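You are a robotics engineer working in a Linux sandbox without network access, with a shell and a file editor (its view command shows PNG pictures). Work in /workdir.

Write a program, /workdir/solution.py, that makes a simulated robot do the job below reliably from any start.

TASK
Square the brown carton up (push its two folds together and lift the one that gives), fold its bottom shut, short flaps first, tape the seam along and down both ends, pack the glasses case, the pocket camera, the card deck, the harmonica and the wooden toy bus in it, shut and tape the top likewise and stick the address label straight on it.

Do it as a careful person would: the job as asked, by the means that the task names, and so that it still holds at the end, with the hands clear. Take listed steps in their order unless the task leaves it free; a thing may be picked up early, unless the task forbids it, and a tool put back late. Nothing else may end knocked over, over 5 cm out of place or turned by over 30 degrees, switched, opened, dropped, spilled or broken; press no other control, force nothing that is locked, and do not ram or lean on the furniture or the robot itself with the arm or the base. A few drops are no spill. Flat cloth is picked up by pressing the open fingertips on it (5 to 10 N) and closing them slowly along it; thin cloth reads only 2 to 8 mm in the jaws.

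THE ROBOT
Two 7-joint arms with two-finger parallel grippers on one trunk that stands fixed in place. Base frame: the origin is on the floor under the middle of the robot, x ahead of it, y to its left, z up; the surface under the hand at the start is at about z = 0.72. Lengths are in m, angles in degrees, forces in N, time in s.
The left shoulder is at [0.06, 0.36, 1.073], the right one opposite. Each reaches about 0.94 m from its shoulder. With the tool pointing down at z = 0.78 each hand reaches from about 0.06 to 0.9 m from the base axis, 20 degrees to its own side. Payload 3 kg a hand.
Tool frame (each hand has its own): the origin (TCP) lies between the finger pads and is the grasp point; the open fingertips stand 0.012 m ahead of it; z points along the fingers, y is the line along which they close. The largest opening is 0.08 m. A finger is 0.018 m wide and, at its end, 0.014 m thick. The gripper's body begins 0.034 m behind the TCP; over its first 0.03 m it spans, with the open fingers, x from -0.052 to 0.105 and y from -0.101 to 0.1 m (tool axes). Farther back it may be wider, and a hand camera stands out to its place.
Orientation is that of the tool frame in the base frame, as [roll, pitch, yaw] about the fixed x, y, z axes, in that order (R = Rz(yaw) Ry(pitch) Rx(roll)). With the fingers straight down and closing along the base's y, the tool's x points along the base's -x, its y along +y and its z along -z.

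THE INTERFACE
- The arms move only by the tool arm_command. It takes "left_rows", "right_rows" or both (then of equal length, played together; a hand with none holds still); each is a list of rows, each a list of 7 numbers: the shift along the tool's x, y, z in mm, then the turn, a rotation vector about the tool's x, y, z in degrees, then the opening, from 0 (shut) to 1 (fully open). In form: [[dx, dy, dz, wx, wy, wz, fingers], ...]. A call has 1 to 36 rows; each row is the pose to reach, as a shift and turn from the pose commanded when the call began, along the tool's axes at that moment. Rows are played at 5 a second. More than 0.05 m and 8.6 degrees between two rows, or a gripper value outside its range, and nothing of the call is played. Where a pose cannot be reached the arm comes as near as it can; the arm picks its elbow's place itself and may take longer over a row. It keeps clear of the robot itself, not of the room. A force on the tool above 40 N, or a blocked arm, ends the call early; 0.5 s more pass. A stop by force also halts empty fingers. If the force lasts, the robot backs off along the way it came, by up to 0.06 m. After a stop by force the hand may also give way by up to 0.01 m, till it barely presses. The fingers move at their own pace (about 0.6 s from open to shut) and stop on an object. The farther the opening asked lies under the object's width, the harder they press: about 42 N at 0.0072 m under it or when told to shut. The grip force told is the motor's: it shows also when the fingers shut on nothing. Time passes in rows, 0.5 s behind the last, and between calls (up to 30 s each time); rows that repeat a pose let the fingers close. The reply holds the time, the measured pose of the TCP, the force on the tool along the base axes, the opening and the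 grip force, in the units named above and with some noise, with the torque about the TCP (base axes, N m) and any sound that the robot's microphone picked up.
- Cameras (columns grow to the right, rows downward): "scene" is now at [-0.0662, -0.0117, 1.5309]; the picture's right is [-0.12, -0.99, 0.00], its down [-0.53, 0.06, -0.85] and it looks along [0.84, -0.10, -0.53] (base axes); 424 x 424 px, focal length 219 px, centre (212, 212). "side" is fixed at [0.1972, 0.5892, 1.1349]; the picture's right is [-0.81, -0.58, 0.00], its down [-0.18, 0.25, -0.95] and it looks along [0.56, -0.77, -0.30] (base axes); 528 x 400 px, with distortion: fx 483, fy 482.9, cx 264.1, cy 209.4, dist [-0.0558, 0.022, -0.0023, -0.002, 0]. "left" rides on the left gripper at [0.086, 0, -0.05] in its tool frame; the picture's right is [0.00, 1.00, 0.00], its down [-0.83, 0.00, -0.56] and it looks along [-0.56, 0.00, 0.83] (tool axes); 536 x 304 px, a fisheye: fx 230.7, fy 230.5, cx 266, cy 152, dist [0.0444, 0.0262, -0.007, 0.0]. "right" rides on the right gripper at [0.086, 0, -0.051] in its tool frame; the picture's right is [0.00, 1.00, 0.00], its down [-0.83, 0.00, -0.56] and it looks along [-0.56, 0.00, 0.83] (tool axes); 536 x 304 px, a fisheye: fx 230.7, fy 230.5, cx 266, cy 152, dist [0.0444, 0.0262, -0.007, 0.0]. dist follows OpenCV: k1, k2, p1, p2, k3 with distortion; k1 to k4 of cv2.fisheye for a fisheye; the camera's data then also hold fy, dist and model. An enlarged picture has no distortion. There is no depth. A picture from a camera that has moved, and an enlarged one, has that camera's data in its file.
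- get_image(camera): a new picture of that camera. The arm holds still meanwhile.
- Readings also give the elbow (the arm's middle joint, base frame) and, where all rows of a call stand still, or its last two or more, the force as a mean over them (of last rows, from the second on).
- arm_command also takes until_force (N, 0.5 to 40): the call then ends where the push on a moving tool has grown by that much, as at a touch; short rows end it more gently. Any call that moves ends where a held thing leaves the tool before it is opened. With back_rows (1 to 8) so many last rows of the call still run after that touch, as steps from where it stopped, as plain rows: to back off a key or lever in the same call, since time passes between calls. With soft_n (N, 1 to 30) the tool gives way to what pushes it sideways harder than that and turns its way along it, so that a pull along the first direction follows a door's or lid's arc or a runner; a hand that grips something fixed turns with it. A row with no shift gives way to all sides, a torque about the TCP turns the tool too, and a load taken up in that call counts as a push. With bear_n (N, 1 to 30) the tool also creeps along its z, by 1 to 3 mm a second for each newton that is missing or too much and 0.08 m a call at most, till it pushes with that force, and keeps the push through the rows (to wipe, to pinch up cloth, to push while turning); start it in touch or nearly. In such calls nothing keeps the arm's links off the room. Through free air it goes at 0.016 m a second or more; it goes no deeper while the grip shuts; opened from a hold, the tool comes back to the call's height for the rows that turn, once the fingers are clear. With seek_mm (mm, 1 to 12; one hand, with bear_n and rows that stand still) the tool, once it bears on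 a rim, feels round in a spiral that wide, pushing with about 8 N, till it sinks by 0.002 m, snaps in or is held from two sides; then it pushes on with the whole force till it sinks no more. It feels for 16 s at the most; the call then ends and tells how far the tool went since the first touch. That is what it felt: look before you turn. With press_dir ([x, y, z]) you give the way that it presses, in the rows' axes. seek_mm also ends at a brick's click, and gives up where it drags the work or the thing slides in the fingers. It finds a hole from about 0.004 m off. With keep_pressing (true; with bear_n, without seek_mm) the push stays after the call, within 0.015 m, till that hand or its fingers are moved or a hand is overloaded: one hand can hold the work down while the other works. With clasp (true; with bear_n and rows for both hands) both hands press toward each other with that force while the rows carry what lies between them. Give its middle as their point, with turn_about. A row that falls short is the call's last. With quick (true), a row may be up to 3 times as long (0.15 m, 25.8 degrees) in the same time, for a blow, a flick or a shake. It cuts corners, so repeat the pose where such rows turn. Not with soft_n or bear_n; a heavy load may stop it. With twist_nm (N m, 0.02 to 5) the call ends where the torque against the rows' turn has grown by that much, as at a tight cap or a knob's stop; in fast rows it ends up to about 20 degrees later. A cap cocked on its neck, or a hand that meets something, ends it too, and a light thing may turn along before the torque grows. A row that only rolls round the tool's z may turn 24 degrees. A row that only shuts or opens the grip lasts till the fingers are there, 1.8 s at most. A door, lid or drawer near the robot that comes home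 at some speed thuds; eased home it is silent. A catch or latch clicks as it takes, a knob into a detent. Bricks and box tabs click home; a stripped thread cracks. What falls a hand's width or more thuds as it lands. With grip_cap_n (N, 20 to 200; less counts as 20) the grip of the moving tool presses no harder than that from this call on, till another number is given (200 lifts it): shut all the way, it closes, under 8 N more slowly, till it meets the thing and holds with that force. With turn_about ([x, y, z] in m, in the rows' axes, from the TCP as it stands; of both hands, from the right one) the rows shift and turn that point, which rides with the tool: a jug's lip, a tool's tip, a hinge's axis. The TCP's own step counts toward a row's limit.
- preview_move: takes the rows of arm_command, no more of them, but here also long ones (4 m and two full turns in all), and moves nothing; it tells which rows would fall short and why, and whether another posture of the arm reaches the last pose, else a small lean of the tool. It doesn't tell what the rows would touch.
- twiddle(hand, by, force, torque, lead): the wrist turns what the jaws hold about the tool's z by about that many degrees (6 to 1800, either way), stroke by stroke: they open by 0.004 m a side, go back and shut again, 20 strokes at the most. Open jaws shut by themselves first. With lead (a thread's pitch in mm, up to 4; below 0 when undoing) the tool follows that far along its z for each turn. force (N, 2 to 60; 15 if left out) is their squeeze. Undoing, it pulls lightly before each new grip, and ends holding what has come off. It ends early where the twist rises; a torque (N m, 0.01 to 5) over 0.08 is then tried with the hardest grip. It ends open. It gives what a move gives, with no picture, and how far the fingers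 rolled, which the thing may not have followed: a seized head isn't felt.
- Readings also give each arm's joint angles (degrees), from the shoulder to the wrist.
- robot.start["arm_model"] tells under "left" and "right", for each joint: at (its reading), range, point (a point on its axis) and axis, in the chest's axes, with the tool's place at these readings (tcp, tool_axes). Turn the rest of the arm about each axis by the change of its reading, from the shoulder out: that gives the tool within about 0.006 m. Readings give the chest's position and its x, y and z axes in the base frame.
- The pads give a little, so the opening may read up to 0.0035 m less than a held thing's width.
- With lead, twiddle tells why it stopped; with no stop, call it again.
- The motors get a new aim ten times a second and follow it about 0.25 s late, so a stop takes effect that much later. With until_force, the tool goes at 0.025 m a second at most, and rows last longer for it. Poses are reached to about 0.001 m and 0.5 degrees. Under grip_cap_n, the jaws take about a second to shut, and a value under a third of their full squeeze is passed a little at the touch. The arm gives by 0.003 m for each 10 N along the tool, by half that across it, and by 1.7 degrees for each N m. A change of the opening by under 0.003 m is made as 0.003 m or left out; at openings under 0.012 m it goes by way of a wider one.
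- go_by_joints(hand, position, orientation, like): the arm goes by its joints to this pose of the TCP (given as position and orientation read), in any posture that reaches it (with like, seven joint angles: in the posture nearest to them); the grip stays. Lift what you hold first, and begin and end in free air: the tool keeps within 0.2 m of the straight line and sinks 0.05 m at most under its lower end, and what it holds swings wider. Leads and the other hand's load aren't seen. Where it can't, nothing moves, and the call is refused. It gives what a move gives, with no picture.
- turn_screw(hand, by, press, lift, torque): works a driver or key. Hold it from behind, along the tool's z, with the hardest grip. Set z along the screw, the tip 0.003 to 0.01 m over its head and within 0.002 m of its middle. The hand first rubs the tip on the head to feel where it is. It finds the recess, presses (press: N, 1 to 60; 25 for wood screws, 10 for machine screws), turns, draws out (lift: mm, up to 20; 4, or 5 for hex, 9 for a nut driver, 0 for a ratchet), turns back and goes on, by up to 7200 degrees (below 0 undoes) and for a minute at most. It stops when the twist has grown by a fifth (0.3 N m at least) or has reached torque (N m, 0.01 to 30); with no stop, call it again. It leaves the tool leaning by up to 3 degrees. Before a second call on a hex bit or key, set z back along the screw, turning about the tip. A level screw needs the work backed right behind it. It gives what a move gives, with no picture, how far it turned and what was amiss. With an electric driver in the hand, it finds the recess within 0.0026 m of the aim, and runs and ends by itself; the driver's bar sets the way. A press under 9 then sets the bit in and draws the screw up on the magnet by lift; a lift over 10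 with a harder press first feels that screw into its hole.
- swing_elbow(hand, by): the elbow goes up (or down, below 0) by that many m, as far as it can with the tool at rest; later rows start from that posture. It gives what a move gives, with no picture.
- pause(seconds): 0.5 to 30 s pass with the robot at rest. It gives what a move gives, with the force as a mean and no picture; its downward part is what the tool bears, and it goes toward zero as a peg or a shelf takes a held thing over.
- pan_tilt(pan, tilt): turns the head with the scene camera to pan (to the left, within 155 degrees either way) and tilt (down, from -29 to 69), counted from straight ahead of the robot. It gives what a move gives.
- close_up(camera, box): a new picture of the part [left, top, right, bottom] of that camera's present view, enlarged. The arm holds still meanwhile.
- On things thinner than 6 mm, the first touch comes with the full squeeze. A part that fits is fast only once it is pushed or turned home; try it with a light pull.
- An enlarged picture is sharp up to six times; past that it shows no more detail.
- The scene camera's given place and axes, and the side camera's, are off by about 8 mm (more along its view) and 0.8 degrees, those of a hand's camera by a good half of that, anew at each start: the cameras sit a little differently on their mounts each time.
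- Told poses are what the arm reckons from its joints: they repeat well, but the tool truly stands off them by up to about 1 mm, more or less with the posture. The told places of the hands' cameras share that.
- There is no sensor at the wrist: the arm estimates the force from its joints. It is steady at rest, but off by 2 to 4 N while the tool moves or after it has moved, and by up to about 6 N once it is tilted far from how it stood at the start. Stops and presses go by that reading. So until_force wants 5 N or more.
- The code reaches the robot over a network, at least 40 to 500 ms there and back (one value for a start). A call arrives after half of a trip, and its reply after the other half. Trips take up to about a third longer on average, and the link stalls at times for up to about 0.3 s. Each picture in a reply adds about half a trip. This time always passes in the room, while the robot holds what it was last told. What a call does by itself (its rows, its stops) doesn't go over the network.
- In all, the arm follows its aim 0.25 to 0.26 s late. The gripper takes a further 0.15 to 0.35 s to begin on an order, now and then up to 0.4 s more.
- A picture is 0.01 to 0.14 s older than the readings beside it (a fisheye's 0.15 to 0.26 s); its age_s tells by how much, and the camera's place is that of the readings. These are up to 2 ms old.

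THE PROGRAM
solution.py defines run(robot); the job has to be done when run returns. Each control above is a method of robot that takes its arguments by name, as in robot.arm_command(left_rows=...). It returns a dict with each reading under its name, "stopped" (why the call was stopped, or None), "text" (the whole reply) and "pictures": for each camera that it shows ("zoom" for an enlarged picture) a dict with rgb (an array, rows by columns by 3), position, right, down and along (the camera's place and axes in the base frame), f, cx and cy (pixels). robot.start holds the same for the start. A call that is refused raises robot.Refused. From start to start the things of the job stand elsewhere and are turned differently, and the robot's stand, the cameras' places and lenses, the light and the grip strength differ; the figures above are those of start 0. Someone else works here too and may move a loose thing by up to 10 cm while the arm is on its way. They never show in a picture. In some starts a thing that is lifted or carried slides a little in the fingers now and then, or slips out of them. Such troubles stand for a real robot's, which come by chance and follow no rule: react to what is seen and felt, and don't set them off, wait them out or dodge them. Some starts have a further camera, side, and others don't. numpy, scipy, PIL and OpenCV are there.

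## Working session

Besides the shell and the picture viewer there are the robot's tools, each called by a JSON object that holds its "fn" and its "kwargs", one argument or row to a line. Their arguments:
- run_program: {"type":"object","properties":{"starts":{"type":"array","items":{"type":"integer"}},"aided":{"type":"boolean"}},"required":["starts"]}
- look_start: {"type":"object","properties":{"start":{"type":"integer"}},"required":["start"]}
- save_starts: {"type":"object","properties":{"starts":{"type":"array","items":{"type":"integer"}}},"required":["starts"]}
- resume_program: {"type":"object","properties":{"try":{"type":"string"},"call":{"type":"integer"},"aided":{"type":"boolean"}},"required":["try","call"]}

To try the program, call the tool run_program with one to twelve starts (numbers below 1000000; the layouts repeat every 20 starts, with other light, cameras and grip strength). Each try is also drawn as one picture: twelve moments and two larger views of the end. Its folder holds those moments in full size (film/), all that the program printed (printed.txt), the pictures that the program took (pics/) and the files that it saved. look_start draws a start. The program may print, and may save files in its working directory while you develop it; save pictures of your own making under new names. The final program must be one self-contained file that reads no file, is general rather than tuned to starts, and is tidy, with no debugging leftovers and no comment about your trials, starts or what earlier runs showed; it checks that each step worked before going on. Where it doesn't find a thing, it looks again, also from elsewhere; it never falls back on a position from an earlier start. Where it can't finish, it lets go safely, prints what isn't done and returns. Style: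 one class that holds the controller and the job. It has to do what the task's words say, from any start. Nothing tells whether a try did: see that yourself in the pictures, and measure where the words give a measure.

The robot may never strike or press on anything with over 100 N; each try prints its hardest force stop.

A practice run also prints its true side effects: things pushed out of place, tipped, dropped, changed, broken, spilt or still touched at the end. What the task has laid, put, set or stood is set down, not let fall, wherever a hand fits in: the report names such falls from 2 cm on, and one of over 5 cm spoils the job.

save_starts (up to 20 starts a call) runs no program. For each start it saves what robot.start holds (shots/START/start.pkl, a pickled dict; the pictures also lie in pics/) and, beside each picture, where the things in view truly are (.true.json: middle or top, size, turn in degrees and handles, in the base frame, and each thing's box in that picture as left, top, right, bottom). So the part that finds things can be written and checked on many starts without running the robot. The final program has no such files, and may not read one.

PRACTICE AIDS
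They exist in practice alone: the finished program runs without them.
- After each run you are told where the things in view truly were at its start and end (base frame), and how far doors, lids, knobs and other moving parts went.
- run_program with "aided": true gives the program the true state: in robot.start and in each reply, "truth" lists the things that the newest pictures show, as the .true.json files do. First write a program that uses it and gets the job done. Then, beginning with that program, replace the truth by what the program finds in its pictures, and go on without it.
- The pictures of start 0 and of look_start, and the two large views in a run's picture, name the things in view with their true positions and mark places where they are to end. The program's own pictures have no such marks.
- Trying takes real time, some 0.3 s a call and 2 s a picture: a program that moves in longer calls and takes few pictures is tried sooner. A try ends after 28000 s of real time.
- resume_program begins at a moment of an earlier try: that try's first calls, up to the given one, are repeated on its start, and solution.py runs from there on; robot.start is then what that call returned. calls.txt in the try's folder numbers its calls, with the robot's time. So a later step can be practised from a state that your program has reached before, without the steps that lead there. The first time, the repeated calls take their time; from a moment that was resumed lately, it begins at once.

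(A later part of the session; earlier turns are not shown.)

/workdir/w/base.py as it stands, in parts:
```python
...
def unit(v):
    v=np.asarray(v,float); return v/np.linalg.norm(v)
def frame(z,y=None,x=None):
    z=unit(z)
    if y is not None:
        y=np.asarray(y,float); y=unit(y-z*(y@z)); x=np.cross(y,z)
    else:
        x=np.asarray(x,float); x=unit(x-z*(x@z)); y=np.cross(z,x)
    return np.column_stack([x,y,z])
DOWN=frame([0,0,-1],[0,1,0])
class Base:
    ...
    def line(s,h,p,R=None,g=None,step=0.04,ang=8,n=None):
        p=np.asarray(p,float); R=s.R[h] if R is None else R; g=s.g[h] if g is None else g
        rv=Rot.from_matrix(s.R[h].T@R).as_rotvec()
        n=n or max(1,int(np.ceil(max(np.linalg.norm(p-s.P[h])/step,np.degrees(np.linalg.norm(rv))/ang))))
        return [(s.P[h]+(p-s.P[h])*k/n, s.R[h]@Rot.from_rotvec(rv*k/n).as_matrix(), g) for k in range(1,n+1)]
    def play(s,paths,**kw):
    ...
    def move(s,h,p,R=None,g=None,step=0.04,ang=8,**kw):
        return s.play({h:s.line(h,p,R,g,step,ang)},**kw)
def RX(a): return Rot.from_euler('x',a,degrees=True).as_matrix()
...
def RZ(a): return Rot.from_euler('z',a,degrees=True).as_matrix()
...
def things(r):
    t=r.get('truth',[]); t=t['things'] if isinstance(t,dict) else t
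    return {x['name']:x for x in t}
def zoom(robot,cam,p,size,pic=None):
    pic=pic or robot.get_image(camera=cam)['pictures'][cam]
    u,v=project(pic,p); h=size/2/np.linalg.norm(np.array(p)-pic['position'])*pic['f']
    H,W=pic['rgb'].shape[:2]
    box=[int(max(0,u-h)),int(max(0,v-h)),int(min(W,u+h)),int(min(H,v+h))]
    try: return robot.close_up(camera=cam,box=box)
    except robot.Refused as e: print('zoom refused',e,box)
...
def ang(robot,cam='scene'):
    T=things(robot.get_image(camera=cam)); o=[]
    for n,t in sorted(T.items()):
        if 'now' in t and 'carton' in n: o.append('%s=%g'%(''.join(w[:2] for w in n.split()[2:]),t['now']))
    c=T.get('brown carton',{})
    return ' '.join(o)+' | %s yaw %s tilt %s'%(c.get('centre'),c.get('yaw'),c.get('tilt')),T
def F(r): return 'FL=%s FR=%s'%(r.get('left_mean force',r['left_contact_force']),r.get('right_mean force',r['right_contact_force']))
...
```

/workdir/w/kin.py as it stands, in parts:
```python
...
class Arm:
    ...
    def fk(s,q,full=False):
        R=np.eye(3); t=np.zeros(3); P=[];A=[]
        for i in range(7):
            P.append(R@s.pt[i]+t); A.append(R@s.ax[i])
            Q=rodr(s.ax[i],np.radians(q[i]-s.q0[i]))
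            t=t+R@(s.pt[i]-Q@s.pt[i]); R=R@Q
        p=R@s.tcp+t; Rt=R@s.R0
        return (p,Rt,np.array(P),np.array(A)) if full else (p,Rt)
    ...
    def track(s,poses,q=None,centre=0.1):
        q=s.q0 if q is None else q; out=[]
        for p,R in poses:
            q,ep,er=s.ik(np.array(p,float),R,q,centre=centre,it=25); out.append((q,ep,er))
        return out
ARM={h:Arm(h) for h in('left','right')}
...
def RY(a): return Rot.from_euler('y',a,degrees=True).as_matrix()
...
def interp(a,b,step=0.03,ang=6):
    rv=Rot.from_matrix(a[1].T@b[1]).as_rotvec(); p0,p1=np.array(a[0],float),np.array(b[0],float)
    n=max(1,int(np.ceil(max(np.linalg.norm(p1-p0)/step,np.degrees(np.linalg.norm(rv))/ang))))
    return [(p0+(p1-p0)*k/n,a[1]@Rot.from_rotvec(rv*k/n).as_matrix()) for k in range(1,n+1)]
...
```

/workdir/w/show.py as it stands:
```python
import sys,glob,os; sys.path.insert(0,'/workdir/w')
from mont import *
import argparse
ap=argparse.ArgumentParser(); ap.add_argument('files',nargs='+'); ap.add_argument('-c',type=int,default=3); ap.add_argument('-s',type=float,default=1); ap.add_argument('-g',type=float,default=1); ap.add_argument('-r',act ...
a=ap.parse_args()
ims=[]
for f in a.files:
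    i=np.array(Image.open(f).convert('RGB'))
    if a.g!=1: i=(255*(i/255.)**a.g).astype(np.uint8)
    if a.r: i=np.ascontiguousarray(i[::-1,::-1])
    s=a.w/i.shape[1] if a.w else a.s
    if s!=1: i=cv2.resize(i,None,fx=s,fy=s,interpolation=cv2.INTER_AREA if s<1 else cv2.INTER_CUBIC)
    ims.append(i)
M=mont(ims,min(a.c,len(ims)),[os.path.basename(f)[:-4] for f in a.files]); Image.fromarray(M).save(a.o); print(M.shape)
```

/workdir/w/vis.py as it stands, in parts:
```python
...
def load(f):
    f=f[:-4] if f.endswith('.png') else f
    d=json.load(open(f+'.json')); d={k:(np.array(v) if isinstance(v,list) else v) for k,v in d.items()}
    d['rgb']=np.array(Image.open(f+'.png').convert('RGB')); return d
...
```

```bash
cd /workdir/w
cat > k2.py <<'EOF'
from kin import *
def clasp(h,c,half,beta,a,camup):
    n=np.array([0,-1.,0]) if h=='left' else np.array([0,1.,0])
    d=RY(a)@np.array([0,0,-1.]); b=np.radians(beta)
    z=np.cos(b)*n+np.sin(b)*d; x=(np.sin(b)*n-np.cos(b)*d)*(1 if camup else -1)
    return np.array(c)-n*(half+0.015),frame(z,x=x)
def run(h,keys):
    A=ARM[h]; q=A.q0; cur=A.fk(q); Q=[];E=[]
    for i,k in enumerate(keys):
        o=A.track(interp(cur,k),q); q=o[-1][0]; cur=k
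        if i: Q+=[x[0] for x in o]; E+=[x[1] for x in o]
    Q=np.array(Q); m=np.minimum(Q-A.rng[:,0],A.rng[:,1]-Q).min(0)
    return 'err %.0f margin %s step %.0f q0 %s q1 %s'%(max(E)*1e3,np.round(m).astype(int),np.abs(np.diff(Q,axis=0)).max(),np.round(Q[0]).astype(int),np.round(Q[-1]).astype(int))
for camup,beta in ((1,30),(0,30),(0,45)):
  for a0 in (-90,-50):
    for h in ARM:
        c=np.array([.69,-.14,.85]); K=[clasp(h,c+[0,0,.1],.13,beta,0,camup),clasp(h,c,.10,beta,a0,camup),clasp(h,c+[0,0,.08],.10,beta,a0,camup),clasp(h,c+[0,0,.08],.10,beta,a0+45,camup),clasp(h,c+[0,0,.08],.10,beta,a0+90,camup),clasp(h,c,.10,beta,a0+90,camup)]
        print(camup,beta,a0,h[0],run(h,K))
EOF
python k2.py
```

```text
1 30 -90 l err 0 margin [150  46 115  69  36  52  57] step 12 q0 [13 35  9 99 77 50 51] q1 [ 1 51 28 92 64 40 55]
1 30 -90 r err 0 margin [139  55 141  55  59  87  69] step 9 q0 [ -7  30  -1 105  66  72  41] q1 [-16  42  15 101  59  63  44]
1 30 -50 l err 0 margin [148  41 136  67  49  64  19] step 11 q0 [13 35  9 98 77 50 51] q1 [16 58  2 73 69 76 95]
1 30 -50 r err 0 margin [150  45 153  57  70  83  31] step 8 q0 [ -7  30  -1 105  66  72  42] q1 [-1 54 -7 80 60 95 83]
0 30 -90 l err 24 margin [84 29 98 62  3 68  3] step 30 q0 [  10   35   13   99   75   48 -129] q1 [  45   52  -30   90  101   69 -129]
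0 30 -90 r err 19 margin [104  20  92  49   3  61   3] step 49 q0 [  -3   30   -5  105   67   74 -139] q1 [  33   53  -47  100   94   94 -142]
0 30 -50 l err 0 margin [139  41 143  67  46  68   4] step 11 q0 [  10   36   13   98   75   48 -129] q1 [ 16  58   2  73  69  76 -85]
0 30 -50 r err 0 margin [155  46 158  57  69  85   6] step 8 q0 [  -3   30   -5  105   67   74 -139] q1 [ -9  53   4  80  53  91 -95]
0 45 -90 l err 34 margin [80 34 99 63  3 41  3] step 29 q0 [   9   33   18  100   54   37 -111] q1 [  53   52  -37   89   90   62 -118]
0 45 -90 r err 27 margin [95 28 90 43  3 75  3] step 33 q0 [  -2   25   -1  108   56   60 -131] q1 [  42   52  -53  102   88   84 -138]
0 45 -50 l err 0 margin [106  35 125  53  28  40   6] step 25 q0 [   9   34   18   99   54   37 -111] q1 [ 28  64 -17  59  69  89 -78]
0 45 -50 r err 0 margin [148  44 146  52  52  73   3] step 19 q0 [  -2   26   -1  108   56   60 -131] q1 [  6  55 -14  73  52  98 -94]
```

```bash
cd /workdir; python - <<'EOF'
import json
t=json.load(open('shots/1/pics/000_right.true.json'))
t=t['things'] if isinstance(t,dict) else t
for x in t:
    if 'carton' in x['name']: print({k:v for k,v in x.items() if k not in('box',)})
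EOF
cat > w/ex.py <<'EOF'

ZB=0.729
def both(b,L,R,n=None,step=0.04,**k):
    n=max(n or 1,len(b.line('left',*L,step=step)),len(b.line('right',*R,step=step)))
    return b.play({'left':b.line('left',*L,n=n),'right':b.line('right',*R,n=n)},**k)
def carton(robot):
    s,T=ang(robot); print(s)
    W=[T.get('brown carton '+n+' wall') for n in('left','right')]
    if all(W):
        a,c=[np.array(w['centre']) for w in W]; print('   centre',(a+c)/2,'axis',np.round(unit(a-c),3)); return (a+c)/2,unit(a-c),T
    print('walls not seen',list(T)); return None,None,T
def square(b,robot):
    x=0.668
    def poses(th,fl,fr,shift,lamL,lamR):
        t=np.radians(th)
        A=np.array([x,0.0-shift,ZB+0.0035]); C=A+[0,-0.22-0.16*np.cos(t),0.16*np.sin(t)]
        RL=RX(-lamL)@RZ(-90)@DOWN; RR=RX(-lamR)@RZ(90)@DOWN
        l=np.radians(lamL)
        pl=np.array([x,A[1]+0.009+0.004*np.sin(2*l),ZB+0.0138+0.0055*np.sin(l)])+np.array(fl)/1800
        r=0.003*np.sin(min(t,np.pi/2))
        pr=C-RR@np.array([-0.009-r,0,0.0045])+np.array(fr)/[1800,1800,3000]
        return (pl,RL,0.0),(pr,RR,0.0)
    def force(th,P,T):
        t=np.radians(th); return np.array([0,P*np.cos(t)+T*np.sin(t),-P*np.sin(t)+T*np.cos(t)])
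    L,R=poses(2,[0,12,0],[0,-12,0],0,0,0)
    both(b,(L[0]+[0,0,0.06],L[1],0.0),(R[0]+[0,0,0.06],R[1],0.0)); both(b,L,R,step=0.01)
    both(b,*poses(2,[0,-31,0],[0,31,0],0,0,0),n=10)
    S=np.array([(2,31,0,0,0,0),(5,28,0,0,0,0),(10,22,1,0,0,0),(17,18,2,0,0,3),(25,14,3,0.005,0,8),(35,11,3,0.015,0,16),(45,10,3,0.03,6,25),(55,10,3,0.045,13,33),(65,11,3,0.06,20,38),(75,13,3,0.06,25,40)])
    PL=[];PR=[]
    for k in np.arange(0.25,9.01,0.25):
        th,P,T,shift,lamL,lamR=[np.interp(k,range(10),S[:,j]) for j in range(6)]
        fr=force(th,P,T); L,R=poses(th,[0,-fr[1]*np.interp(th,[25,35],[1,0.6]),0],fr,shift,lamL,lamR); PL.append(L); PR.append(R)
    b.play({'left':PL,'right':PR})
    PL=[];PR=[]
    for th in np.arange(76,135.1,2):
        L,R=poses(th,[0,0,0],force(th,np.interp(th,[76,90,120,135],[13,8,4,2]),3),0.06,25,40); back=np.interp(th,[74,110],[0,0.12])
        PL.append((L[0]+[0,back,back*1.5],L[1],0.0)); PR.append(R)
    r=b.play({'left':PL,'right':PR}); print(F(r),ang(robot)[0])
    r=robot.pause(seconds=30); print(F(r))
    b.play({'right':[poses(th,[0,0,0],[0,0,0],0.06,25,40)[1] for th in np.arange(130,79,-5)]})
    b.move('right',b.P['right']+[0,-0.03,0.04])
def clasp(h,c,n,half,a,g):
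    n=np.array(n,float)*(-1 if h=='left' else 1); ax=n*(-1 if h=='left' else 1)
    d=Rot.from_rotvec(ax*np.radians(a)).apply([0,0,-1.]); be=np.radians(30)
    return np.array(c)-n*(half+0.015),frame(np.cos(be)*n+np.sin(be)*d,x=np.sin(be)*n-np.cos(be)*d),g
def roll(b,robot,c,n,half,c2,top,g=0.4,a0=-90,n2=None):
    n2=n if n2 is None else n2
    C=lambda c,half,a,n=n:(clasp('left',c,n,half,a,g),clasp('right',c,n,half,a,g))
    up=np.array([0,0,1.])
    both(b,*C(c+up*0.08,half+0.04,a0)); both(b,*C(c,half+0.02,a0),step=0.02)
    r=both(b,*C(c,half-0.003,a0),step=0.004); print('clasp',F(robot.pause(seconds=0.6)),ang(robot)[0])
    both(b,*C([c[0],c[1],top],half-0.003,a0),step=0.02)
    P=[C(np.r_[(c+(c2-c)*k/15)[:2],top],half-0.003,a0+6*k,unit(n+(n2-n)*k/15)) for k in range(1,16)]
    b.play({'left':[p[0] for p in P],'right':[p[1] for p in P]}); print('rolled',F(robot.pause(seconds=0.6))); carton(robot)
    both(b,*C(c2+up*0.006,half-0.003,a0+90,n2),step=0.02); both(b,*C(c2,half-0.003,a0+90,n2),step=0.002); print('down',F(robot.pause(seconds=0.6)))
    both(b,*C(c2,half+0.02,a0+90,n2),step=0.006); both(b,*C(c2+up*0.15,half+0.06,a0+90,n2))
EOF
cat w/base.py w/ex.py > solution.py; cat >> solution.py <<'EOF'
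def run(robot):
    b=Base(robot); robot.pan_tilt(pan=-10,tilt=45)
    square(b,robot)
    b.move('right',[0.62,-0.40,1.0],RX(30)@RZ(-90)@DOWN if 0 else DOWN)
    c,n,T=carton(robot); n=unit([n[0],n[1],0])
    roll(b,robot,np.array([c[0],c[1],0.855]),n,0.1135,np.array([0.68+0.0425,-0.13,ZB+0.132]),0.93,n2=np.array([0,1.,0]))
    c,n,T=carton(robot)
    for k,t in T.items():
        if 'carton' in k: print(k,t['centre'],t.get('size'),t.get('foot_top_z'),t.get('now'))
    zoom(robot,'scene',[0.66,-0.13,0.86],0.45)
EOF
```

```text
{'name': 'brown carton', 'centre': [0.705, -0.11, 0.731], 'size': [0.22, 0.101, 0.004], 'yaw': -90.0, 'tilt': 0, 'foot_top_z': [0.729, 0.732]}
{'name': 'brown carton inside', 'top': [0.66, -0.11, 0.812], 'size': [0.208, 0.148], 'yaw': -90.0}
{'name': 'brown carton back bottom flap', 'centre': [0.614, -0.27, 0.74], 'handles': [[0.581, -0.306, 0.74]], 'moves': 'turns', 'axis': [0.0, -1.0, 0.0], 'pivot': [0.654, -0.27, 0.74], 'now': 0.0, 'shut_open': [90.0, 0.0]}
{'name': 'brown carton front bottom flap', 'centre': [0.614, -0.11, 0.731], 'handles': [[0.581, -0.075, 0.731]], 'moves': 'turns', 'axis': [0.0, 1.0, 0.0], 'pivot': [0.654, -0.11, 0.731], 'now': 0.0, 'shut_open': [90.0, 0.0]}
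{'name': 'brown carton left bottom flap', 'centre': [0.618, -0.08, 0.737], 'handles': [[0.585, -0.106, 0.738]], 'moves': 'turns', 'axis': [0.0, -1.0, 0.03], 'pivot': [0.658, -0.08, 0.737], 'now': 0.0, 'shut_open': [90.0, 0.0]}
{'name': 'brown carton back wall', 'centre': [0.705, -0.27, 0.74], 'moves': 'turns', 'axis': [-1.0, 0.0, 0.0], 'pivot': [0.705, -0.38, 0.738], 'now': 178.0, 'shut_open': [90.0, 0.0]}
{'name': 'brown carton left wall', 'centre': [0.705, -0.08, 0.737], 'moves': 'turns', 'axis': [-1.0, 0.0, 0.0], 'pivot': [0.705, -0.16, 0.738], 'now': 2.0, 'shut_open': [90.0, 0.0]}
{'name': 'brown carton back top flap', 'centre': [0.796, -0.27, 0.74], 'handles': [[0.828, -0.27, 0.74]], 'moves': 'turns', 'axis': [0.0, 1.0, 0.0], 'pivot': [0.756, -0.27, 0.74], 'now': 0.0, 'shut_open': [90.0, 0.0]}
{'name': 'brown carton left top flap', 'centre': [0.792, -0.08, 0.737], 'handles': [[0.825, -0.08, 0.737]], 'moves': 'turns', 'axis': [0.0, 1.0, -0.03], 'pivot': [0.752, -0.08, 0.737], 'now': 0.0, 'shut_open': [90.0, 0.0]}
```

{"fn": "run_program", "kwargs": {
  "starts": [1],
  "aided": true
}}

```text
start 1: the program crashed; ended at 61 s after 12 calls; force stops 0; side effects: none; picture: runs/017_start1/film.png
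truly, at the start (base frame, m): brown carton middle [0.705, -0.11, 0.731], turned -90.0 degrees; glasses case middle [0.87, 0.12, 0.746], turned -90.0 degrees; brown carton inside top [0.66, -0.11, 0.812], turned -90.0 degrees; pocket camera middle [0.77, 0.195, 0.743], turned -90.0 degrees; card deck middle [0.77, 0.074, 0.738], turned -90.0 degrees; harmonica middle [0.66, 0.12, 0.739], turned -90.0 degrees; wooden toy bus middle [0.695, -0.465, 0.746], turned -90.0 degrees; address label middle [0.825, -0.475, 0.804], turned -90.0 degrees; brown carton back bottom flap middle [0.614, -0.27, 0.74], turned to 0.0 degrees (shut 90.0, open 0.0); brown carton front bottom flap middle [0.614, -0.11, 0.731], turned to 0.0 degrees (shut 90.0, open 0.0); brown carton left bottom flap middle [0.618, -0.08, 0.737], turned to 0.0 degrees (shut 90.0, open 0.0); brown carton back wall middle [0.705, -0.27, 0.74], turned to 178.0 degrees (shut 90.0, open 0.0); brown carton left wall middle [0.705, -0.08, 0.737], turned to 2.0 degrees (shut 90.0, open 0.0); green work board middle [0.735, -0.21, 0.724], turned -90.0 degrees; brown carton back top flap middle [0.796, -0.27, 0.74], turned to 0.0 degrees (shut 90.0, open 0.0); brown carton left top flap middle [0.792, -0.08, 0.737], turned to 0.0 degrees (shut 90.0, open 0.0)
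truly, at the end (base frame, m): brown carton middle [0.709, -0.113, 0.731], turned -91.0 degrees; glasses case middle [0.87, 0.12, 0.746], turned -90.0 degrees; brown carton inside top [0.665, -0.113, 0.812], turned -91.0 degrees; pocket camera middle [0.77, 0.195, 0.743], turned -90.0 degrees; card deck middle [0.77, 0.074, 0.738], turned -90.0 degrees; harmonica middle [0.66, 0.12, 0.739], turned -90.0 degrees; wooden toy bus middle [0.695, -0.465, 0.746], turned -90.0 degrees; address label middle [0.825, -0.475, 0.804], turned -90.0 degrees; brown carton left bottom flap middle [0.622, -0.076, 0.763], turned to 0.0 degrees (shut 90.0, open 0.0); brown carton left wall middle [0.71, -0.078, 0.763], turned to 20.6 degrees (shut 90.0, open 0.0); brown carton back bottom flap middle [0.615, -0.262, 0.791], turned to 0.0 degrees (shut 90.0, open 0.0); brown carton left top flap middle [0.797, -0.079, 0.763], turned to 0.0 degrees (shut 90.0, open 0.0); brown carton right bottom flap middle [0.619, -0.297, 0.759], turned to -0.0 degrees (shut 90.0, open 0.0); brown carton back wall middle [0.707, -0.263, 0.791], turned to 159.4 degrees (shut 90.0, open 0.0); brown carton front bottom flap middle [0.618, -0.112, 0.731], turned to 0.0 degrees (shut 90.0, open 0.0); brown carton front top flap middle [0.8, -0.115, 0.731], turned to 0.1 degrees (shut 90.0, open 0.0)
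truly, parts that move: brown carton back bottom flap turns from 90 (shut) to 0 (open) degrees: 0 at the start, 0 to 0 on the way, 0 at the end; brown carton front bottom flap turns from 90 (shut) to 0 (open) degrees: 0 at the start, 0 to 0 on the way, 0 at the end; brown carton left bottom flap turns from 90 (shut) to 0 (open) degrees: 0 at the start, 0 to 0 on the way, 0 at the end; brown carton back wall turns from 90 (shut) to 0 (open) degrees: 178 at the start, 102.7 to 178 on the way, 159.4 at the end; brown carton left wall turns from 90 (shut) to 0 (open) degrees: 2 at the start, 2 to 77.3 on the way, 20.6 at the end; brown carton back top flap turns from 90 (shut) to 0 (open) degrees: 0 at the start, 0 to 0 on the way, 0 at the end; brown carton left top flap turns from 90 (shut) to 0 (open) degrees: 0 at the start, 0 to 0 on the way, 0 at the end; brown carton front top flap turns from 90 (shut) to 0 (open) degrees: 0 at the start, 0 to 0.1 on the way, 0.1 at the end
FL=[0.7, -0.6, 0.8] FR=[-0.3, -1.7, 1.6] babofl=0 batofl=0 bawa=159.4 frbofl=0 lebofl=0 lewa=20.6 ribofl=-0 | [0.709, -0.113, 0.731] yaw -91.0 tilt 0
FL=[0.76, -0.65, 0.81] FR=[-0.34, -1.77, 1.62]
babofl=0 bawa=159.4 frbofl=0 frtofl=0.1 lebofl=0 letofl=0 lewa=20.6 ribofl=-0 | [0.709, -0.113, 0.731] yaw -91.0 tilt 0
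walls not seen ['brown carton', 'glasses case', 'brown carton inside', 'pocket camera', 'card deck', 'harmonica', 'wooden toy bus', 'address label', 'brown carton left bottom flap', 'brown carton left wall', 'brown carton back bottom flap', 'brown carton left top flap', 'brown carton right bottom flap', 'brown carton back wall', 'brown carton front bottom flap', 'brown carton front top flap']
Traceback (most recent call last):
  File "solution.py", line 139, in run
    c,n,T=carton(robot); n=unit([n[0],n[1],0])
                                 ~^^^
TypeError: 'NoneType' object is not subscriptable
```

```bash
cd /workdir; cut -c1-250 runs/017_start1/printed.txt | head -22; tail -3 runs/017_start1/calls.txt
```

```text
FL=[0.7, -0.6, 0.8] FR=[-0.3, -1.7, 1.6] babofl=0 batofl=0 bawa=159.4 frbofl=0 lebofl=0 lewa=20.6 ribofl=-0 | [0.709, -0.113, 0.731] yaw -91.0 tilt 0
FL=[0.76, -0.65, 0.81] FR=[-0.34, -1.77, 1.62]
babofl=0 bawa=159.4 frbofl=0 frtofl=0.1 lebofl=0 letofl=0 lewa=20.6 ribofl=-0 | [0.709, -0.113, 0.731] yaw -91.0 tilt 0
walls not seen ['brown carton', 'glasses case', 'brown carton inside', 'pocket camera', 'card deck', 'harmonica', 'wooden toy bus', 'address label', 'brown carton left bottom flap', 'brown carton left wall', 'brown carton back bottom flap', 'brown ca
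Traceback (most recent call last):
  File "solution.py", line 139, in run
    c,n,T=carton(robot); n=unit([n[0],n[1],0])
                                 ~^^^
TypeError: 'NoneType' object is not subscriptable
10 57.8 s arm_command
11 61.0 s arm_command
12 61.1 s get_image
```

```bash
cd /workdir; cat runs/017_start1/calls.txt; ls runs/017_start1/film; python w/show.py $(ls runs/017_start1/film/* | head -6) -c 3 -w 520
```

```text
1 1.2 s pan_tilt
2 4.2 s arm_command
3 6.2 s arm_command
4 8.8 s arm_command
5 16.6 s arm_command
6 23.3 s arm_command
7 23.4 s get_image
8 54.0 s pause
9 56.8 s arm_command
10 57.8 s arm_command
11 61.0 s arm_command
12 61.1 s get_image
00_0s.png
01_6s.png
02_6s.png
03_17s.png
04_23s.png
05_23s.png
06_23s.png
07_54s.png
08_61s.png
09_61s.png
10_61s.png
11_61s.png
(650, 1560, 3)
```

View /workdir/w/v.png

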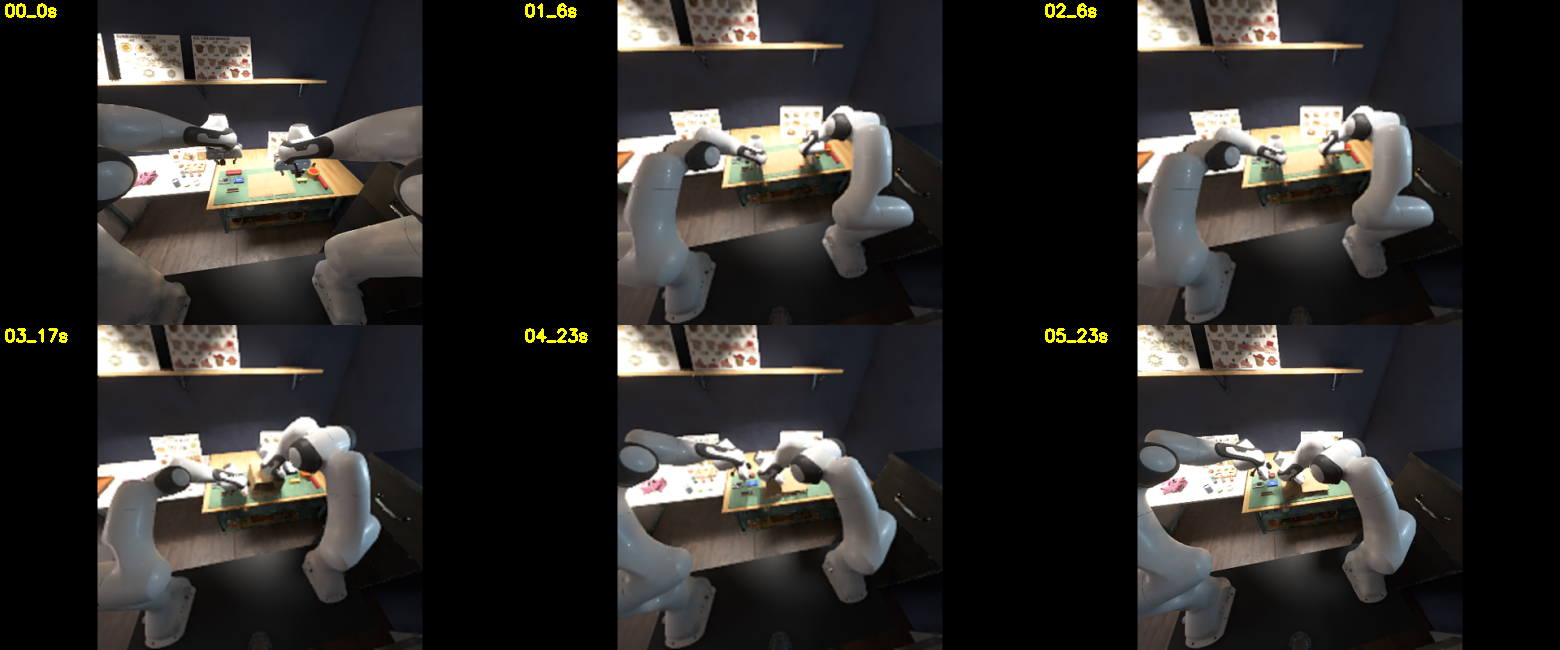

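```bash
cd /workdir; python - <<'EOF'
s=open('w/ex.py').read()
a=s.index("    S=np.array([(2,31"); b=s.index("def clasp(")
s=s[:a]+'''    S=np.array([(2,31,0,0,0,0),(5,28,0,0,0,0),(10,22,1,0,0,0),(17,18,2,0,0,3),(25,14,3,0.008,0,8),(35,11,3,0.025,0,16),(45,10,3,0.045,8,25),(55,10,3,0.065,16,33),(65,11,3,0.085,25,40),(75,12,3,0.095,32,44),(86,12,3,0.095,35,45)])
    PL=[];PR=[]
    for k in np.linspace(0,10,37)[1:]:
        th,P,T,shift,lamL,lamR=[np.interp(k,range(11),S[:,j]) for j in range(6)]
        fr=force(th,P,T); L,R=poses(th,[0,-fr[1]*np.interp(th,[25,35,86],[1,0.6,0.3]),0],fr,shift,lamL,lamR); PL.append(L); PR.append(R)
    r=b.play({'left':PL,'right':PR}); print(F(r),ang(robot)[0])
    PL=[];PR=[]
    for th in np.arange(89,135.1,2):
        L,R=poses(th,[0,0,0],force(th,np.interp(th,[86,100,120,135],[12,10,5,2]),3),0.095,35,45); back=np.interp(th,[87,95,135],[0,0.012,0.12])
        PL.append((L[0]+[0,back,back*1.5],L[1],0.0)); PR.append(R)
    r=b.play({'left':PL,'right':PR}); print(F(r),ang(robot)[0])
    r=robot.pause(seconds=30); print(F(r))
    b.play({'right':[poses(th,[0,0,0],[0,0,0],0.095,35,45)[1] for th in np.arange(130,79,-5)]})
    b.move('right',b.P['right']+[0,-0.03,0.04])
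'''+s[b:]
s=s.replace('''    W=[T.get('brown carton '+n+' wall') for n in('left','right')]
    if all(W):''','''    for cam in ('left','right'):
        if not all('brown carton '+n+' wall' in T for n in('left','right')): T.update(things(robot.get_image(camera=cam)))
    W=[T.get('brown carton '+n+' wall') for n in('left','right')]
    if all(W):''')
open('w/ex.py','w').write(s)
EOF
cat w/base.py w/ex.py > solution.py; cat >> solution.py <<'EOF'
def run(robot):
    b=Base(robot); robot.pan_tilt(pan=-10,tilt=45)
    square(b,robot)
    b.move('right',[0.62,-0.42,1.05],DOWN)
    c,n,T=carton(robot); n=unit([n[0],n[1],0])
    roll(b,robot,np.array([c[0],c[1],0.855]),n,0.1135,np.array([0.68+0.0425,-0.13,ZB+0.132]),0.93,n2=np.array([0,1.,0]))
    c,n,T=carton(robot)
    for k,t in T.items():
        if 'carton' in k: print(k,t.get('centre'),t.get('pivot'),t.get('now'))
    zoom(robot,'scene',[0.66,-0.13,0.86],0.45)
EOF
```

```text
(no output)
```

{"fn": "run_program", "kwargs": {
  "starts": [1],
  "aided": true
}}

```text
start 1: the program ran to its end; ended at 85 s after 32 calls; force stops 1, the hardest at 40 N; side effects: none; picture: runs/018_start1/film.png
truly, at the start (base frame, m): brown carton middle [0.705, -0.11, 0.731], turned -90.0 degrees; glasses case middle [0.87, 0.12, 0.746], turned -90.0 degrees; brown carton inside top [0.66, -0.11, 0.812], turned -90.0 degrees; pocket camera middle [0.77, 0.195, 0.743], turned -90.0 degrees; card deck middle [0.77, 0.074, 0.738], turned -90.0 degrees; harmonica middle [0.66, 0.12, 0.739], turned -90.0 degrees; wooden toy bus middle [0.695, -0.465, 0.746], turned -90.0 degrees; address label middle [0.825, -0.475, 0.804], turned -90.0 degrees; brown carton back bottom flap middle [0.614, -0.27, 0.74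], turned to 0.0 degrees (shut 90.0, open 0.0); brown carton front bottom flap middle [0.614, -0.11, 0.731], turned to 0.0 degrees (shut 90.0, open 0.0); brown carton left bottom flap middle [0.618, -0.08, 0.737], turned to 0.0 degrees (shut 90.0, open 0.0); brown carton back wall middle [0.705, -0.27, 0.74], turned to 178.0 degrees (shut 90.0, open 0.0); brown carton left wall middle [0.705, -0.08, 0.737], turned to 2.0 degrees (shut 90.0, open 0.0); green work board middle [0.735, -0.21, 0.724], turned -90.0 degrees; brown carton back top flap middle [0.796, -0.27, 0.74], turned to 0.0 degrees (shut 90.0, open 0.0); brown carton left top flap middle [0.792, -0.08, 0.737], turned to 0.0 degrees (shut 90.0, open 0.0)
truly, at the end (base frame, m): brown carton middle [0.655, -0.125, 0.731], turned -90.0 degrees; glasses case middle [0.87, 0.12, 0.746], turned -90.0 degrees; brown carton inside top [0.61, -0.125, 0.812], turned -90.0 degrees; pocket camera middle [0.77, 0.195, 0.743], turned -90.0 degrees; card deck middle [0.77, 0.074, 0.738], turned -90.0 degrees; harmonica middle [0.66, 0.12, 0.739], turned -90.0 degrees; wooden toy bus middle [0.695, -0.466, 0.746], turned -90.0 degrees; address label middle [0.825, -0.475, 0.804], turned -90.0 degrees; brown carton left top flap middle [0.743, -0.016, 0.813], turned to -0.2 degrees (shut 90.0, open 0.0); brown carton right top flap middle [0.742, -0.239, 0.812], turned to 1.3 degrees (shut 90.0, open 0.0); brown carton left wall middle [0.656, -0.016, 0.813], turned to 88.3 degrees (shut 90.0, open 0.0); brown carton back top flap middle [0.746, -0.131, 0.894], turned to 0.2 degrees (shut 90.0, open 0.0); brown carton right wall middle [0.654, -0.24, 0.813], turned to 88.3 degrees (shut 90.0, open 0.0); brown carton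 back wall middle [0.655, -0.13, 0.894], turned to 91.7 degrees (shut 90.0, open 0.0); brown carton left bottom flap middle [0.568, -0.015, 0.813], turned to 0.0 degrees (shut 90.0, open 0.0); brown carton right bottom flap middle [0.567, -0.239, 0.812], turned to 0.0 degrees (shut 90.0, open 0.0)
truly, parts that move: brown carton back bottom flap turns from 90 (shut) to 0 (open) degrees: 0 at the start, 0 to 0.4 on the way, 0.4 at the end; brown carton front bottom flap turns from 90 (shut) to 0 (open) degrees: 0 at the start, 0 to 0.1 on the way, 0 at the end; brown carton left bottom flap turns from 90 (shut) to 0 (open) degrees: 0 at the start, 0 to 0 on the way, 0 at the end; brown carton back wall turns from 90 (shut) to 0 (open) degrees: 178 at the start, 46.2 to 178 on the way, 91.7 at the end; brown carton left wall turns from 90 (shut) to 0 (open) degrees: 2 at the start, 2 to 133.8 on the way, 88.3 at the end; brown carton back top flap turns from 90 (shut) to 0 (open) degrees: 0 at the start, 0 to 0.2 on the way, 0.2 at the end; brown carton left top flap turns from 90 (shut) to 0 (open) degrees: 0 at the start, -0.2 to 0 on the way, -0.2 at the end; brown carton front top flap turns from 90 (shut) to 0 (open) degrees: 0 at the start, 0 to 0 on the way, 0 at the end
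FL=[0.2, 4.4, -2.5] FR=[-1.9, -7.1, 7.0] babofl=0 bawa=91.6 frbofl=0.1 lebofl=0 letofl=0 lewa=88.4 ribofl=-0 | [0.706, -0.204, 0.736] yaw -89.0 tilt 3
FL=[1.2, -1.3, -1.2] FR=[-0.3, -2.6, 2.6] babofl=0.4 bawa=46.3 frbofl=0 lebofl=0 ribofl=0 ritofl=0 riwa=133.7 | [0.709, -0.196, 0.731] yaw -91.0 tilt 0
FL=[1.14, -1.6, -0.85] FR=[-0.87, -2.48, 2.54]
babofl=0.4 batofl=0.2 bawa=90.6 frbofl=0 lebofl=0 letofl=-0.2 lewa=89.4 ribofl=0 | [0.709, -0.196, 0.731] yaw -91.0 tilt 0
   centre [ 0.709 -0.197  0.813] axis [0.018 1.    0.   ]
clasp FL=[0.1, 6.19, 0.85] FR=[2.5, -6.03, -0.74] batofl=0.2 bawa=90 lebofl=0 letofl=-0.2 lewa=90 ribofl=0 ritofl=0 riwa=90 | [0.709, -0.197, 0.731] yaw -91.0 tilt 0
rolled FL=[0.86, -1.24, 1.03] FR=[2.46, -0.7, -0.67]
batofl=0.2 bawa=91.3 lebofl=0 letofl=-0.2 lewa=88.7 ribofl=0 ritofl=0 riwa=88.7 | [0.654, -0.126, 0.731] yaw -91.0 tilt 0
   centre [ 0.654 -0.128  0.813] axis [0.009 1.    0.   ]
NOTE stopped in row 4 (right hand): the force on the tool passed its limit at 40 N (the readings are from after the stop); the commanded pose is now the measured one
down FL=[0.35, 6.18, 1.91] FR=[2.2, -7.05, 0.53]
batofl=0.2 bawa=91.7 lebofl=0 letofl=-0.2 lewa=88.3 ribofl=0 ritofl=1.3 riwa=88.3 | [0.655, -0.125, 0.731] yaw -90.0 tilt 0
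   centre [ 0.655 -0.128  0.813] axis [0.009 1.    0.   ]
brown carton [0.655, -0.125, 0.731] None None
brown carton inside None None None
brown carton left top flap [0.743, -0.016, 0.813] [0.703, -0.016, 0.813] -0.2
brown carton right top flap [0.742, -0.239, 0.812] [0.701, -0.24, 0.812] 1.3
brown carton left wall [0.656, -0.016, 0.813] [0.656, -0.02, 0.893] 88.3
brown carton back top flap [0.746, -0.131, 0.894] [0.706, -0.13, 0.894] 0.2
brown carton right wall [0.654, -0.24, 0.813] [0.654, -0.235, 0.732] 88.3
brown carton back wall [0.655, -0.13, 0.894] [0.654, -0.24, 0.892] 91.7
brown carton left bottom flap [0.568, -0.015, 0.813] [0.609, -0.016, 0.813] 0.0
brown carton right bottom flap [0.567, -0.239, 0.812] [0.607, -0.239, 0.812] 0.0
```

```bash
cd /workdir; cut -c1-250 runs/018_start1/printed.txt | head -12; tail -8 runs/018_start1/calls.txt
```

```text
FL=[0.2, 4.4, -2.5] FR=[-1.9, -7.1, 7.0] babofl=0 bawa=91.6 frbofl=0.1 lebofl=0 letofl=0 lewa=88.4 ribofl=-0 | [0.706, -0.204, 0.736] yaw -89.0 tilt 3
FL=[1.2, -1.3, -1.2] FR=[-0.3, -2.6, 2.6] babofl=0.4 bawa=46.3 frbofl=0 lebofl=0 ribofl=0 ritofl=0 riwa=133.7 | [0.709, -0.196, 0.731] yaw -91.0 tilt 0
FL=[1.14, -1.6, -0.85] FR=[-0.87, -2.48, 2.54]
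babofl=0.4 batofl=0.2 bawa=90.6 frbofl=0 lebofl=0 letofl=-0.2 lewa=89.4 ribofl=0 | [0.709, -0.196, 0.731] yaw -91.0 tilt 0
   centre [ 0.709 -0.197  0.813] axis [0.018 1.    0.   ]
clasp FL=[0.1, 6.19, 0.85] FR=[2.5, -6.03, -0.74] batofl=0.2 bawa=90 lebofl=0 letofl=-0.2 lewa=90 ribofl=0 ritofl=0 riwa=90 | [0.709, -0.197, 0.731] yaw -91.0 tilt 0
rolled FL=[0.86, -1.24, 1.03] FR=[2.46, -0.7, -0.67]
batofl=0.2 bawa=91.3 lebofl=0 letofl=-0.2 lewa=88.7 ribofl=0 ritofl=0 riwa=88.7 | [0.654, -0.126, 0.731] yaw -91.0 tilt 0
   centre [ 0.654 -0.128  0.813] axis [0.009 1.    0.   ]
NOTE stopped in row 4 (right hand): the force on the tool passed its limit at 40 N (the readings are from after the stop); the commanded pose is now the measured one
down FL=[0.35, 6.18, 1.91] FR=[2.2, -7.05, 0.53]
batofl=0.2 bawa=91.7 lebofl=0 letofl=-0.2 lewa=88.3 ribofl=0 ritofl=1.3 riwa=88.3 | [0.655, -0.125, 0.731] yaw -90.0 tilt 0
25 77.1 s arm_command
26 80.7 s arm_command
27 81.9 s pause
28 83.3 s arm_command
29 84.7 s arm_command
30 84.8 s get_image
31 84.9 s get_image
32 85.1 s close_up
```

```bash
cd /workdir; cat runs/018_start1/calls.txt | sed -n 10,25p; cat w/base.py w/ex.py > solution.py; cat >> solution.py <<'EOF'
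def run(robot):
    b=Base(robot)
    c=np.array([0.709,-0.197,0.855]); n=unit([0.018,1,0]); half=0.1135; g=0.4; a0=-90
    C=lambda c,half,a,n=n:(clasp('left',c,n,half,a,g),clasp('right',c,n,half,a,g))
    for h,p in zip(('left','right'),C(c,half-0.003,a0)): b.P[h],b.R[h],b.g[h]=p
    def st(tag):
        r=robot.pause(seconds=0.6); print(tag,F(r),r['left_torque'],r['right_torque'],r['left_position'],r['right_position'],ang(robot)[0].split('|')[1]); zoom(robot,'scene',[0.7,-0.18,0.9],0.55)
    st('clasp')
    both(b,*C([c[0],c[1],0.93],half-0.003,a0),step=0.02); st('up')
    for a in (-70,-45,-20):
        both(b,*C([c[0],c[1],0.93],half-0.003,a)); st(a)
EOF
```

```text
10 55.8 s arm_command
11 56.8 s arm_command
12 60.0 s arm_command
13 60.1 s get_image
14 60.3 s get_image
15 60.5 s get_image
16 64.3 s arm_command
17 66.0 s arm_command
18 67.8 s arm_command
19 69.0 s pause
20 69.1 s get_image
21 70.5 s arm_command
22 74.2 s arm_command
23 75.4 s pause
24 75.5 s get_image
25 77.1 s arm_command
```

{"fn": "resume_program", "kwargs": {
  "try": "018_start1",
  "call": 20,
  "aided": true
}}

```text
start 1: the program ran to its end; ended at 83 s after 24 calls; force stops 0; side effects: parcel right is still touched; parcel left is still touched; parcel does not stay where it was left; picture: runs/019_start1/film.png
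truly, at the start (base frame, m): brown carton middle [0.705, -0.11, 0.731], turned -90.0 degrees; glasses case middle [0.87, 0.12, 0.746], turned -90.0 degrees; brown carton inside top [0.66, -0.11, 0.812], turned -90.0 degrees; pocket camera middle [0.77, 0.195, 0.743], turned -90.0 degrees; card deck middle [0.77, 0.074, 0.738], turned -90.0 degrees; harmonica middle [0.66, 0.12, 0.739], turned -90.0 degrees; wooden toy bus middle [0.695, -0.465, 0.746], turned -90.0 degrees; address label middle [0.825, -0.475, 0.804], turned -90.0 degrees; brown carton back bottom flap middle [0.614, -0.27, 0.74], turned to 0.0 degrees (shut 90.0, open 0.0); brown carton front bottom flap middle [0.614, -0.11, 0.731], turned to 0.0 degrees (shut 90.0, open 0.0); brown carton left bottom flap middle [0.618, -0.08, 0.737], turned to 0.0 degrees (shut 90.0, open 0.0); brown carton back wall middle [0.705, -0.27, 0.74], turned to 178.0 degrees (shut 90.0, open 0.0); brown carton left wall middle [0.705, -0.08, 0.737], turned to 2.0 degrees (shut 90.0, open 0.0); green work board middle [0.735, -0.21, 0.724], turned -90.0 degrees; brown carton back top flap middle [0.796, -0.27, 0.74], turned to 0.0 degrees (shut 90.0, open 0.0); brown carton left top flap middle [0.792, -0.08, 0.737], turned to 0.0 degrees (shut 90.0, open 0.0)
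truly, at the end (base frame, m): brown carton middle [0.617, -0.194, 0.774], turned -91.0 degrees; glasses case middle [0.87, 0.12, 0.746], turned -90.0 degrees; brown carton inside top [0.595, -0.194, 0.865], turned -91.0 degrees; pocket camera middle [0.77, 0.195, 0.743], turned -90.0 degrees; card deck middle [0.77, 0.074, 0.738], turned -90.0 degrees; harmonica middle [0.66, 0.12, 0.739], turned -90.0 degrees; wooden toy bus middle [0.695, -0.466, 0.746], turned -90.0 degrees; address label middle [0.825, -0.475, 0.804], turned -90.0 degrees; brown carton left top flap middle [0.725, -0.085, 0.831], turned to -0.2 degrees (shut 90.0, open 0.0); brown carton right top flap middle [0.72, -0.308, 0.83], turned to 0.0 degrees (shut 90.0, open 0.0); brown carton left wall middle [0.641, -0.083, 0.854], turned to 90.2 degrees (shut 90.0, open 0.0); brown carton right wall middle [0.636, -0.307, 0.853], turned to 90.2 degrees (shut 90.0, open 0.0); brown carton back top flap middle [0.748, -0.197, 0.908], turned to 0.2 degrees (shut 90.0, open 0.0); brown carton back wall middle [0.659, -0.195, 0.932], turned to 89.8 degrees (shut 90.0, open 0.0); brown carton left bottom flap middle [0.556, -0.081, 0.877], turned to 0.0 degrees (shut 90.0, open 0.0); brown carton right bottom flap middle [0.551, -0.305, 0.875], turned to 0.0 degrees (shut 90.0, open 0.0)
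truly, parts that move: brown carton back bottom flap turns from 90 (shut) to 0 (open) degrees: 0 at the start, 0 to 0.4 on the way, 0.4 at the end; brown carton front bottom flap turns from 90 (shut) to 0 (open) degrees: 0 at the start, 0 to 0.1 on the way, 0 at the end; brown carton left bottom flap turns from 90 (shut) to 0 (open) degrees: 0 at the start, 0 to 0 on the way, 0 at the end; brown carton back wall turns from 90 (shut) to 0 (open) degrees: 178 at the start, 46.2 to 178 on the way, 89.8 at the end; brown carton left wall turns from 90 (shut) to 0 (open) degrees: 2 at the start, 2 to 133.8 on the way, 90.2 at the end; brown carton back top flap turns from 90 (shut) to 0 (open) degrees: 0 at the start, 0 to 0.2 on the way, 0.2 at the end; brown carton left top flap turns from 90 (shut) to 0 (open) degrees: 0 at the start, -0.2 to 0 on the way, -0.2 at the end; brown carton front top flap turns from 90 (shut) to 0 (open) degrees: 0 at the start, 0 to 0 on the way, 0 at the end
clasp FL=[0.06, 6.25, 0.86] FR=[2.5, -6.07, -0.75] [0.25, 0.0, -0.32] [0.3, -0.15, 0.23] [0.7123, -0.0682, 0.8547] [0.7069, -0.3248, 0.8546]  [0.709, -0.197, 0.731] yaw -91.0 tilt 0
up FL=[-1.01, 4.67, 0.91] FR=[2.99, -4.74, -2.0] [0.33, -0.07, -0.11] [0.3, -0.04, 0.06] [0.7119, -0.0683, 0.929] [0.7065, -0.3247, 0.9295]  [0.709, -0.197, 0.805] yaw -91.0 tilt 0
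-70 FL=[-0.44, 4.33, 0.26] FR=[2.09, -4.23, -1.02] [0.36, -0.18, -0.27] [0.15, 0.07, 0.11] [0.7123, -0.0684, 0.9294] [0.7067, -0.3248, 0.9296]  [0.668, -0.196, 0.813] yaw -91.0 tilt 19
-45 FL=[-1.56, 3.06, 0.7] FR=[2.41, -4.36, -1.32] [0.48, -0.24, -0.11] [0.06, 0.07, 0.34] [0.712, -0.069, 0.9293] [0.7068, -0.3246, 0.93]  [0.656, -0.196, 0.753] yaw -91.0 tilt 3
-20 FL=[0.13, 3.53, 0.07] FR=[2.12, -4.58, -0.77] [0.42, -0.08, -0.51] [0.11, 0.3, 0.44] [0.712, -0.0686, 0.9297] [0.7071, -0.3241, 0.9294]  [0.617, -0.194, 0.774] yaw -91.0 tilt 15
```

```bash
cd /workdir; python w/show.py runs/019_start1/pics/*zoom.png -c 3 -w 500
```

```text
(1000, 1500, 3)
```

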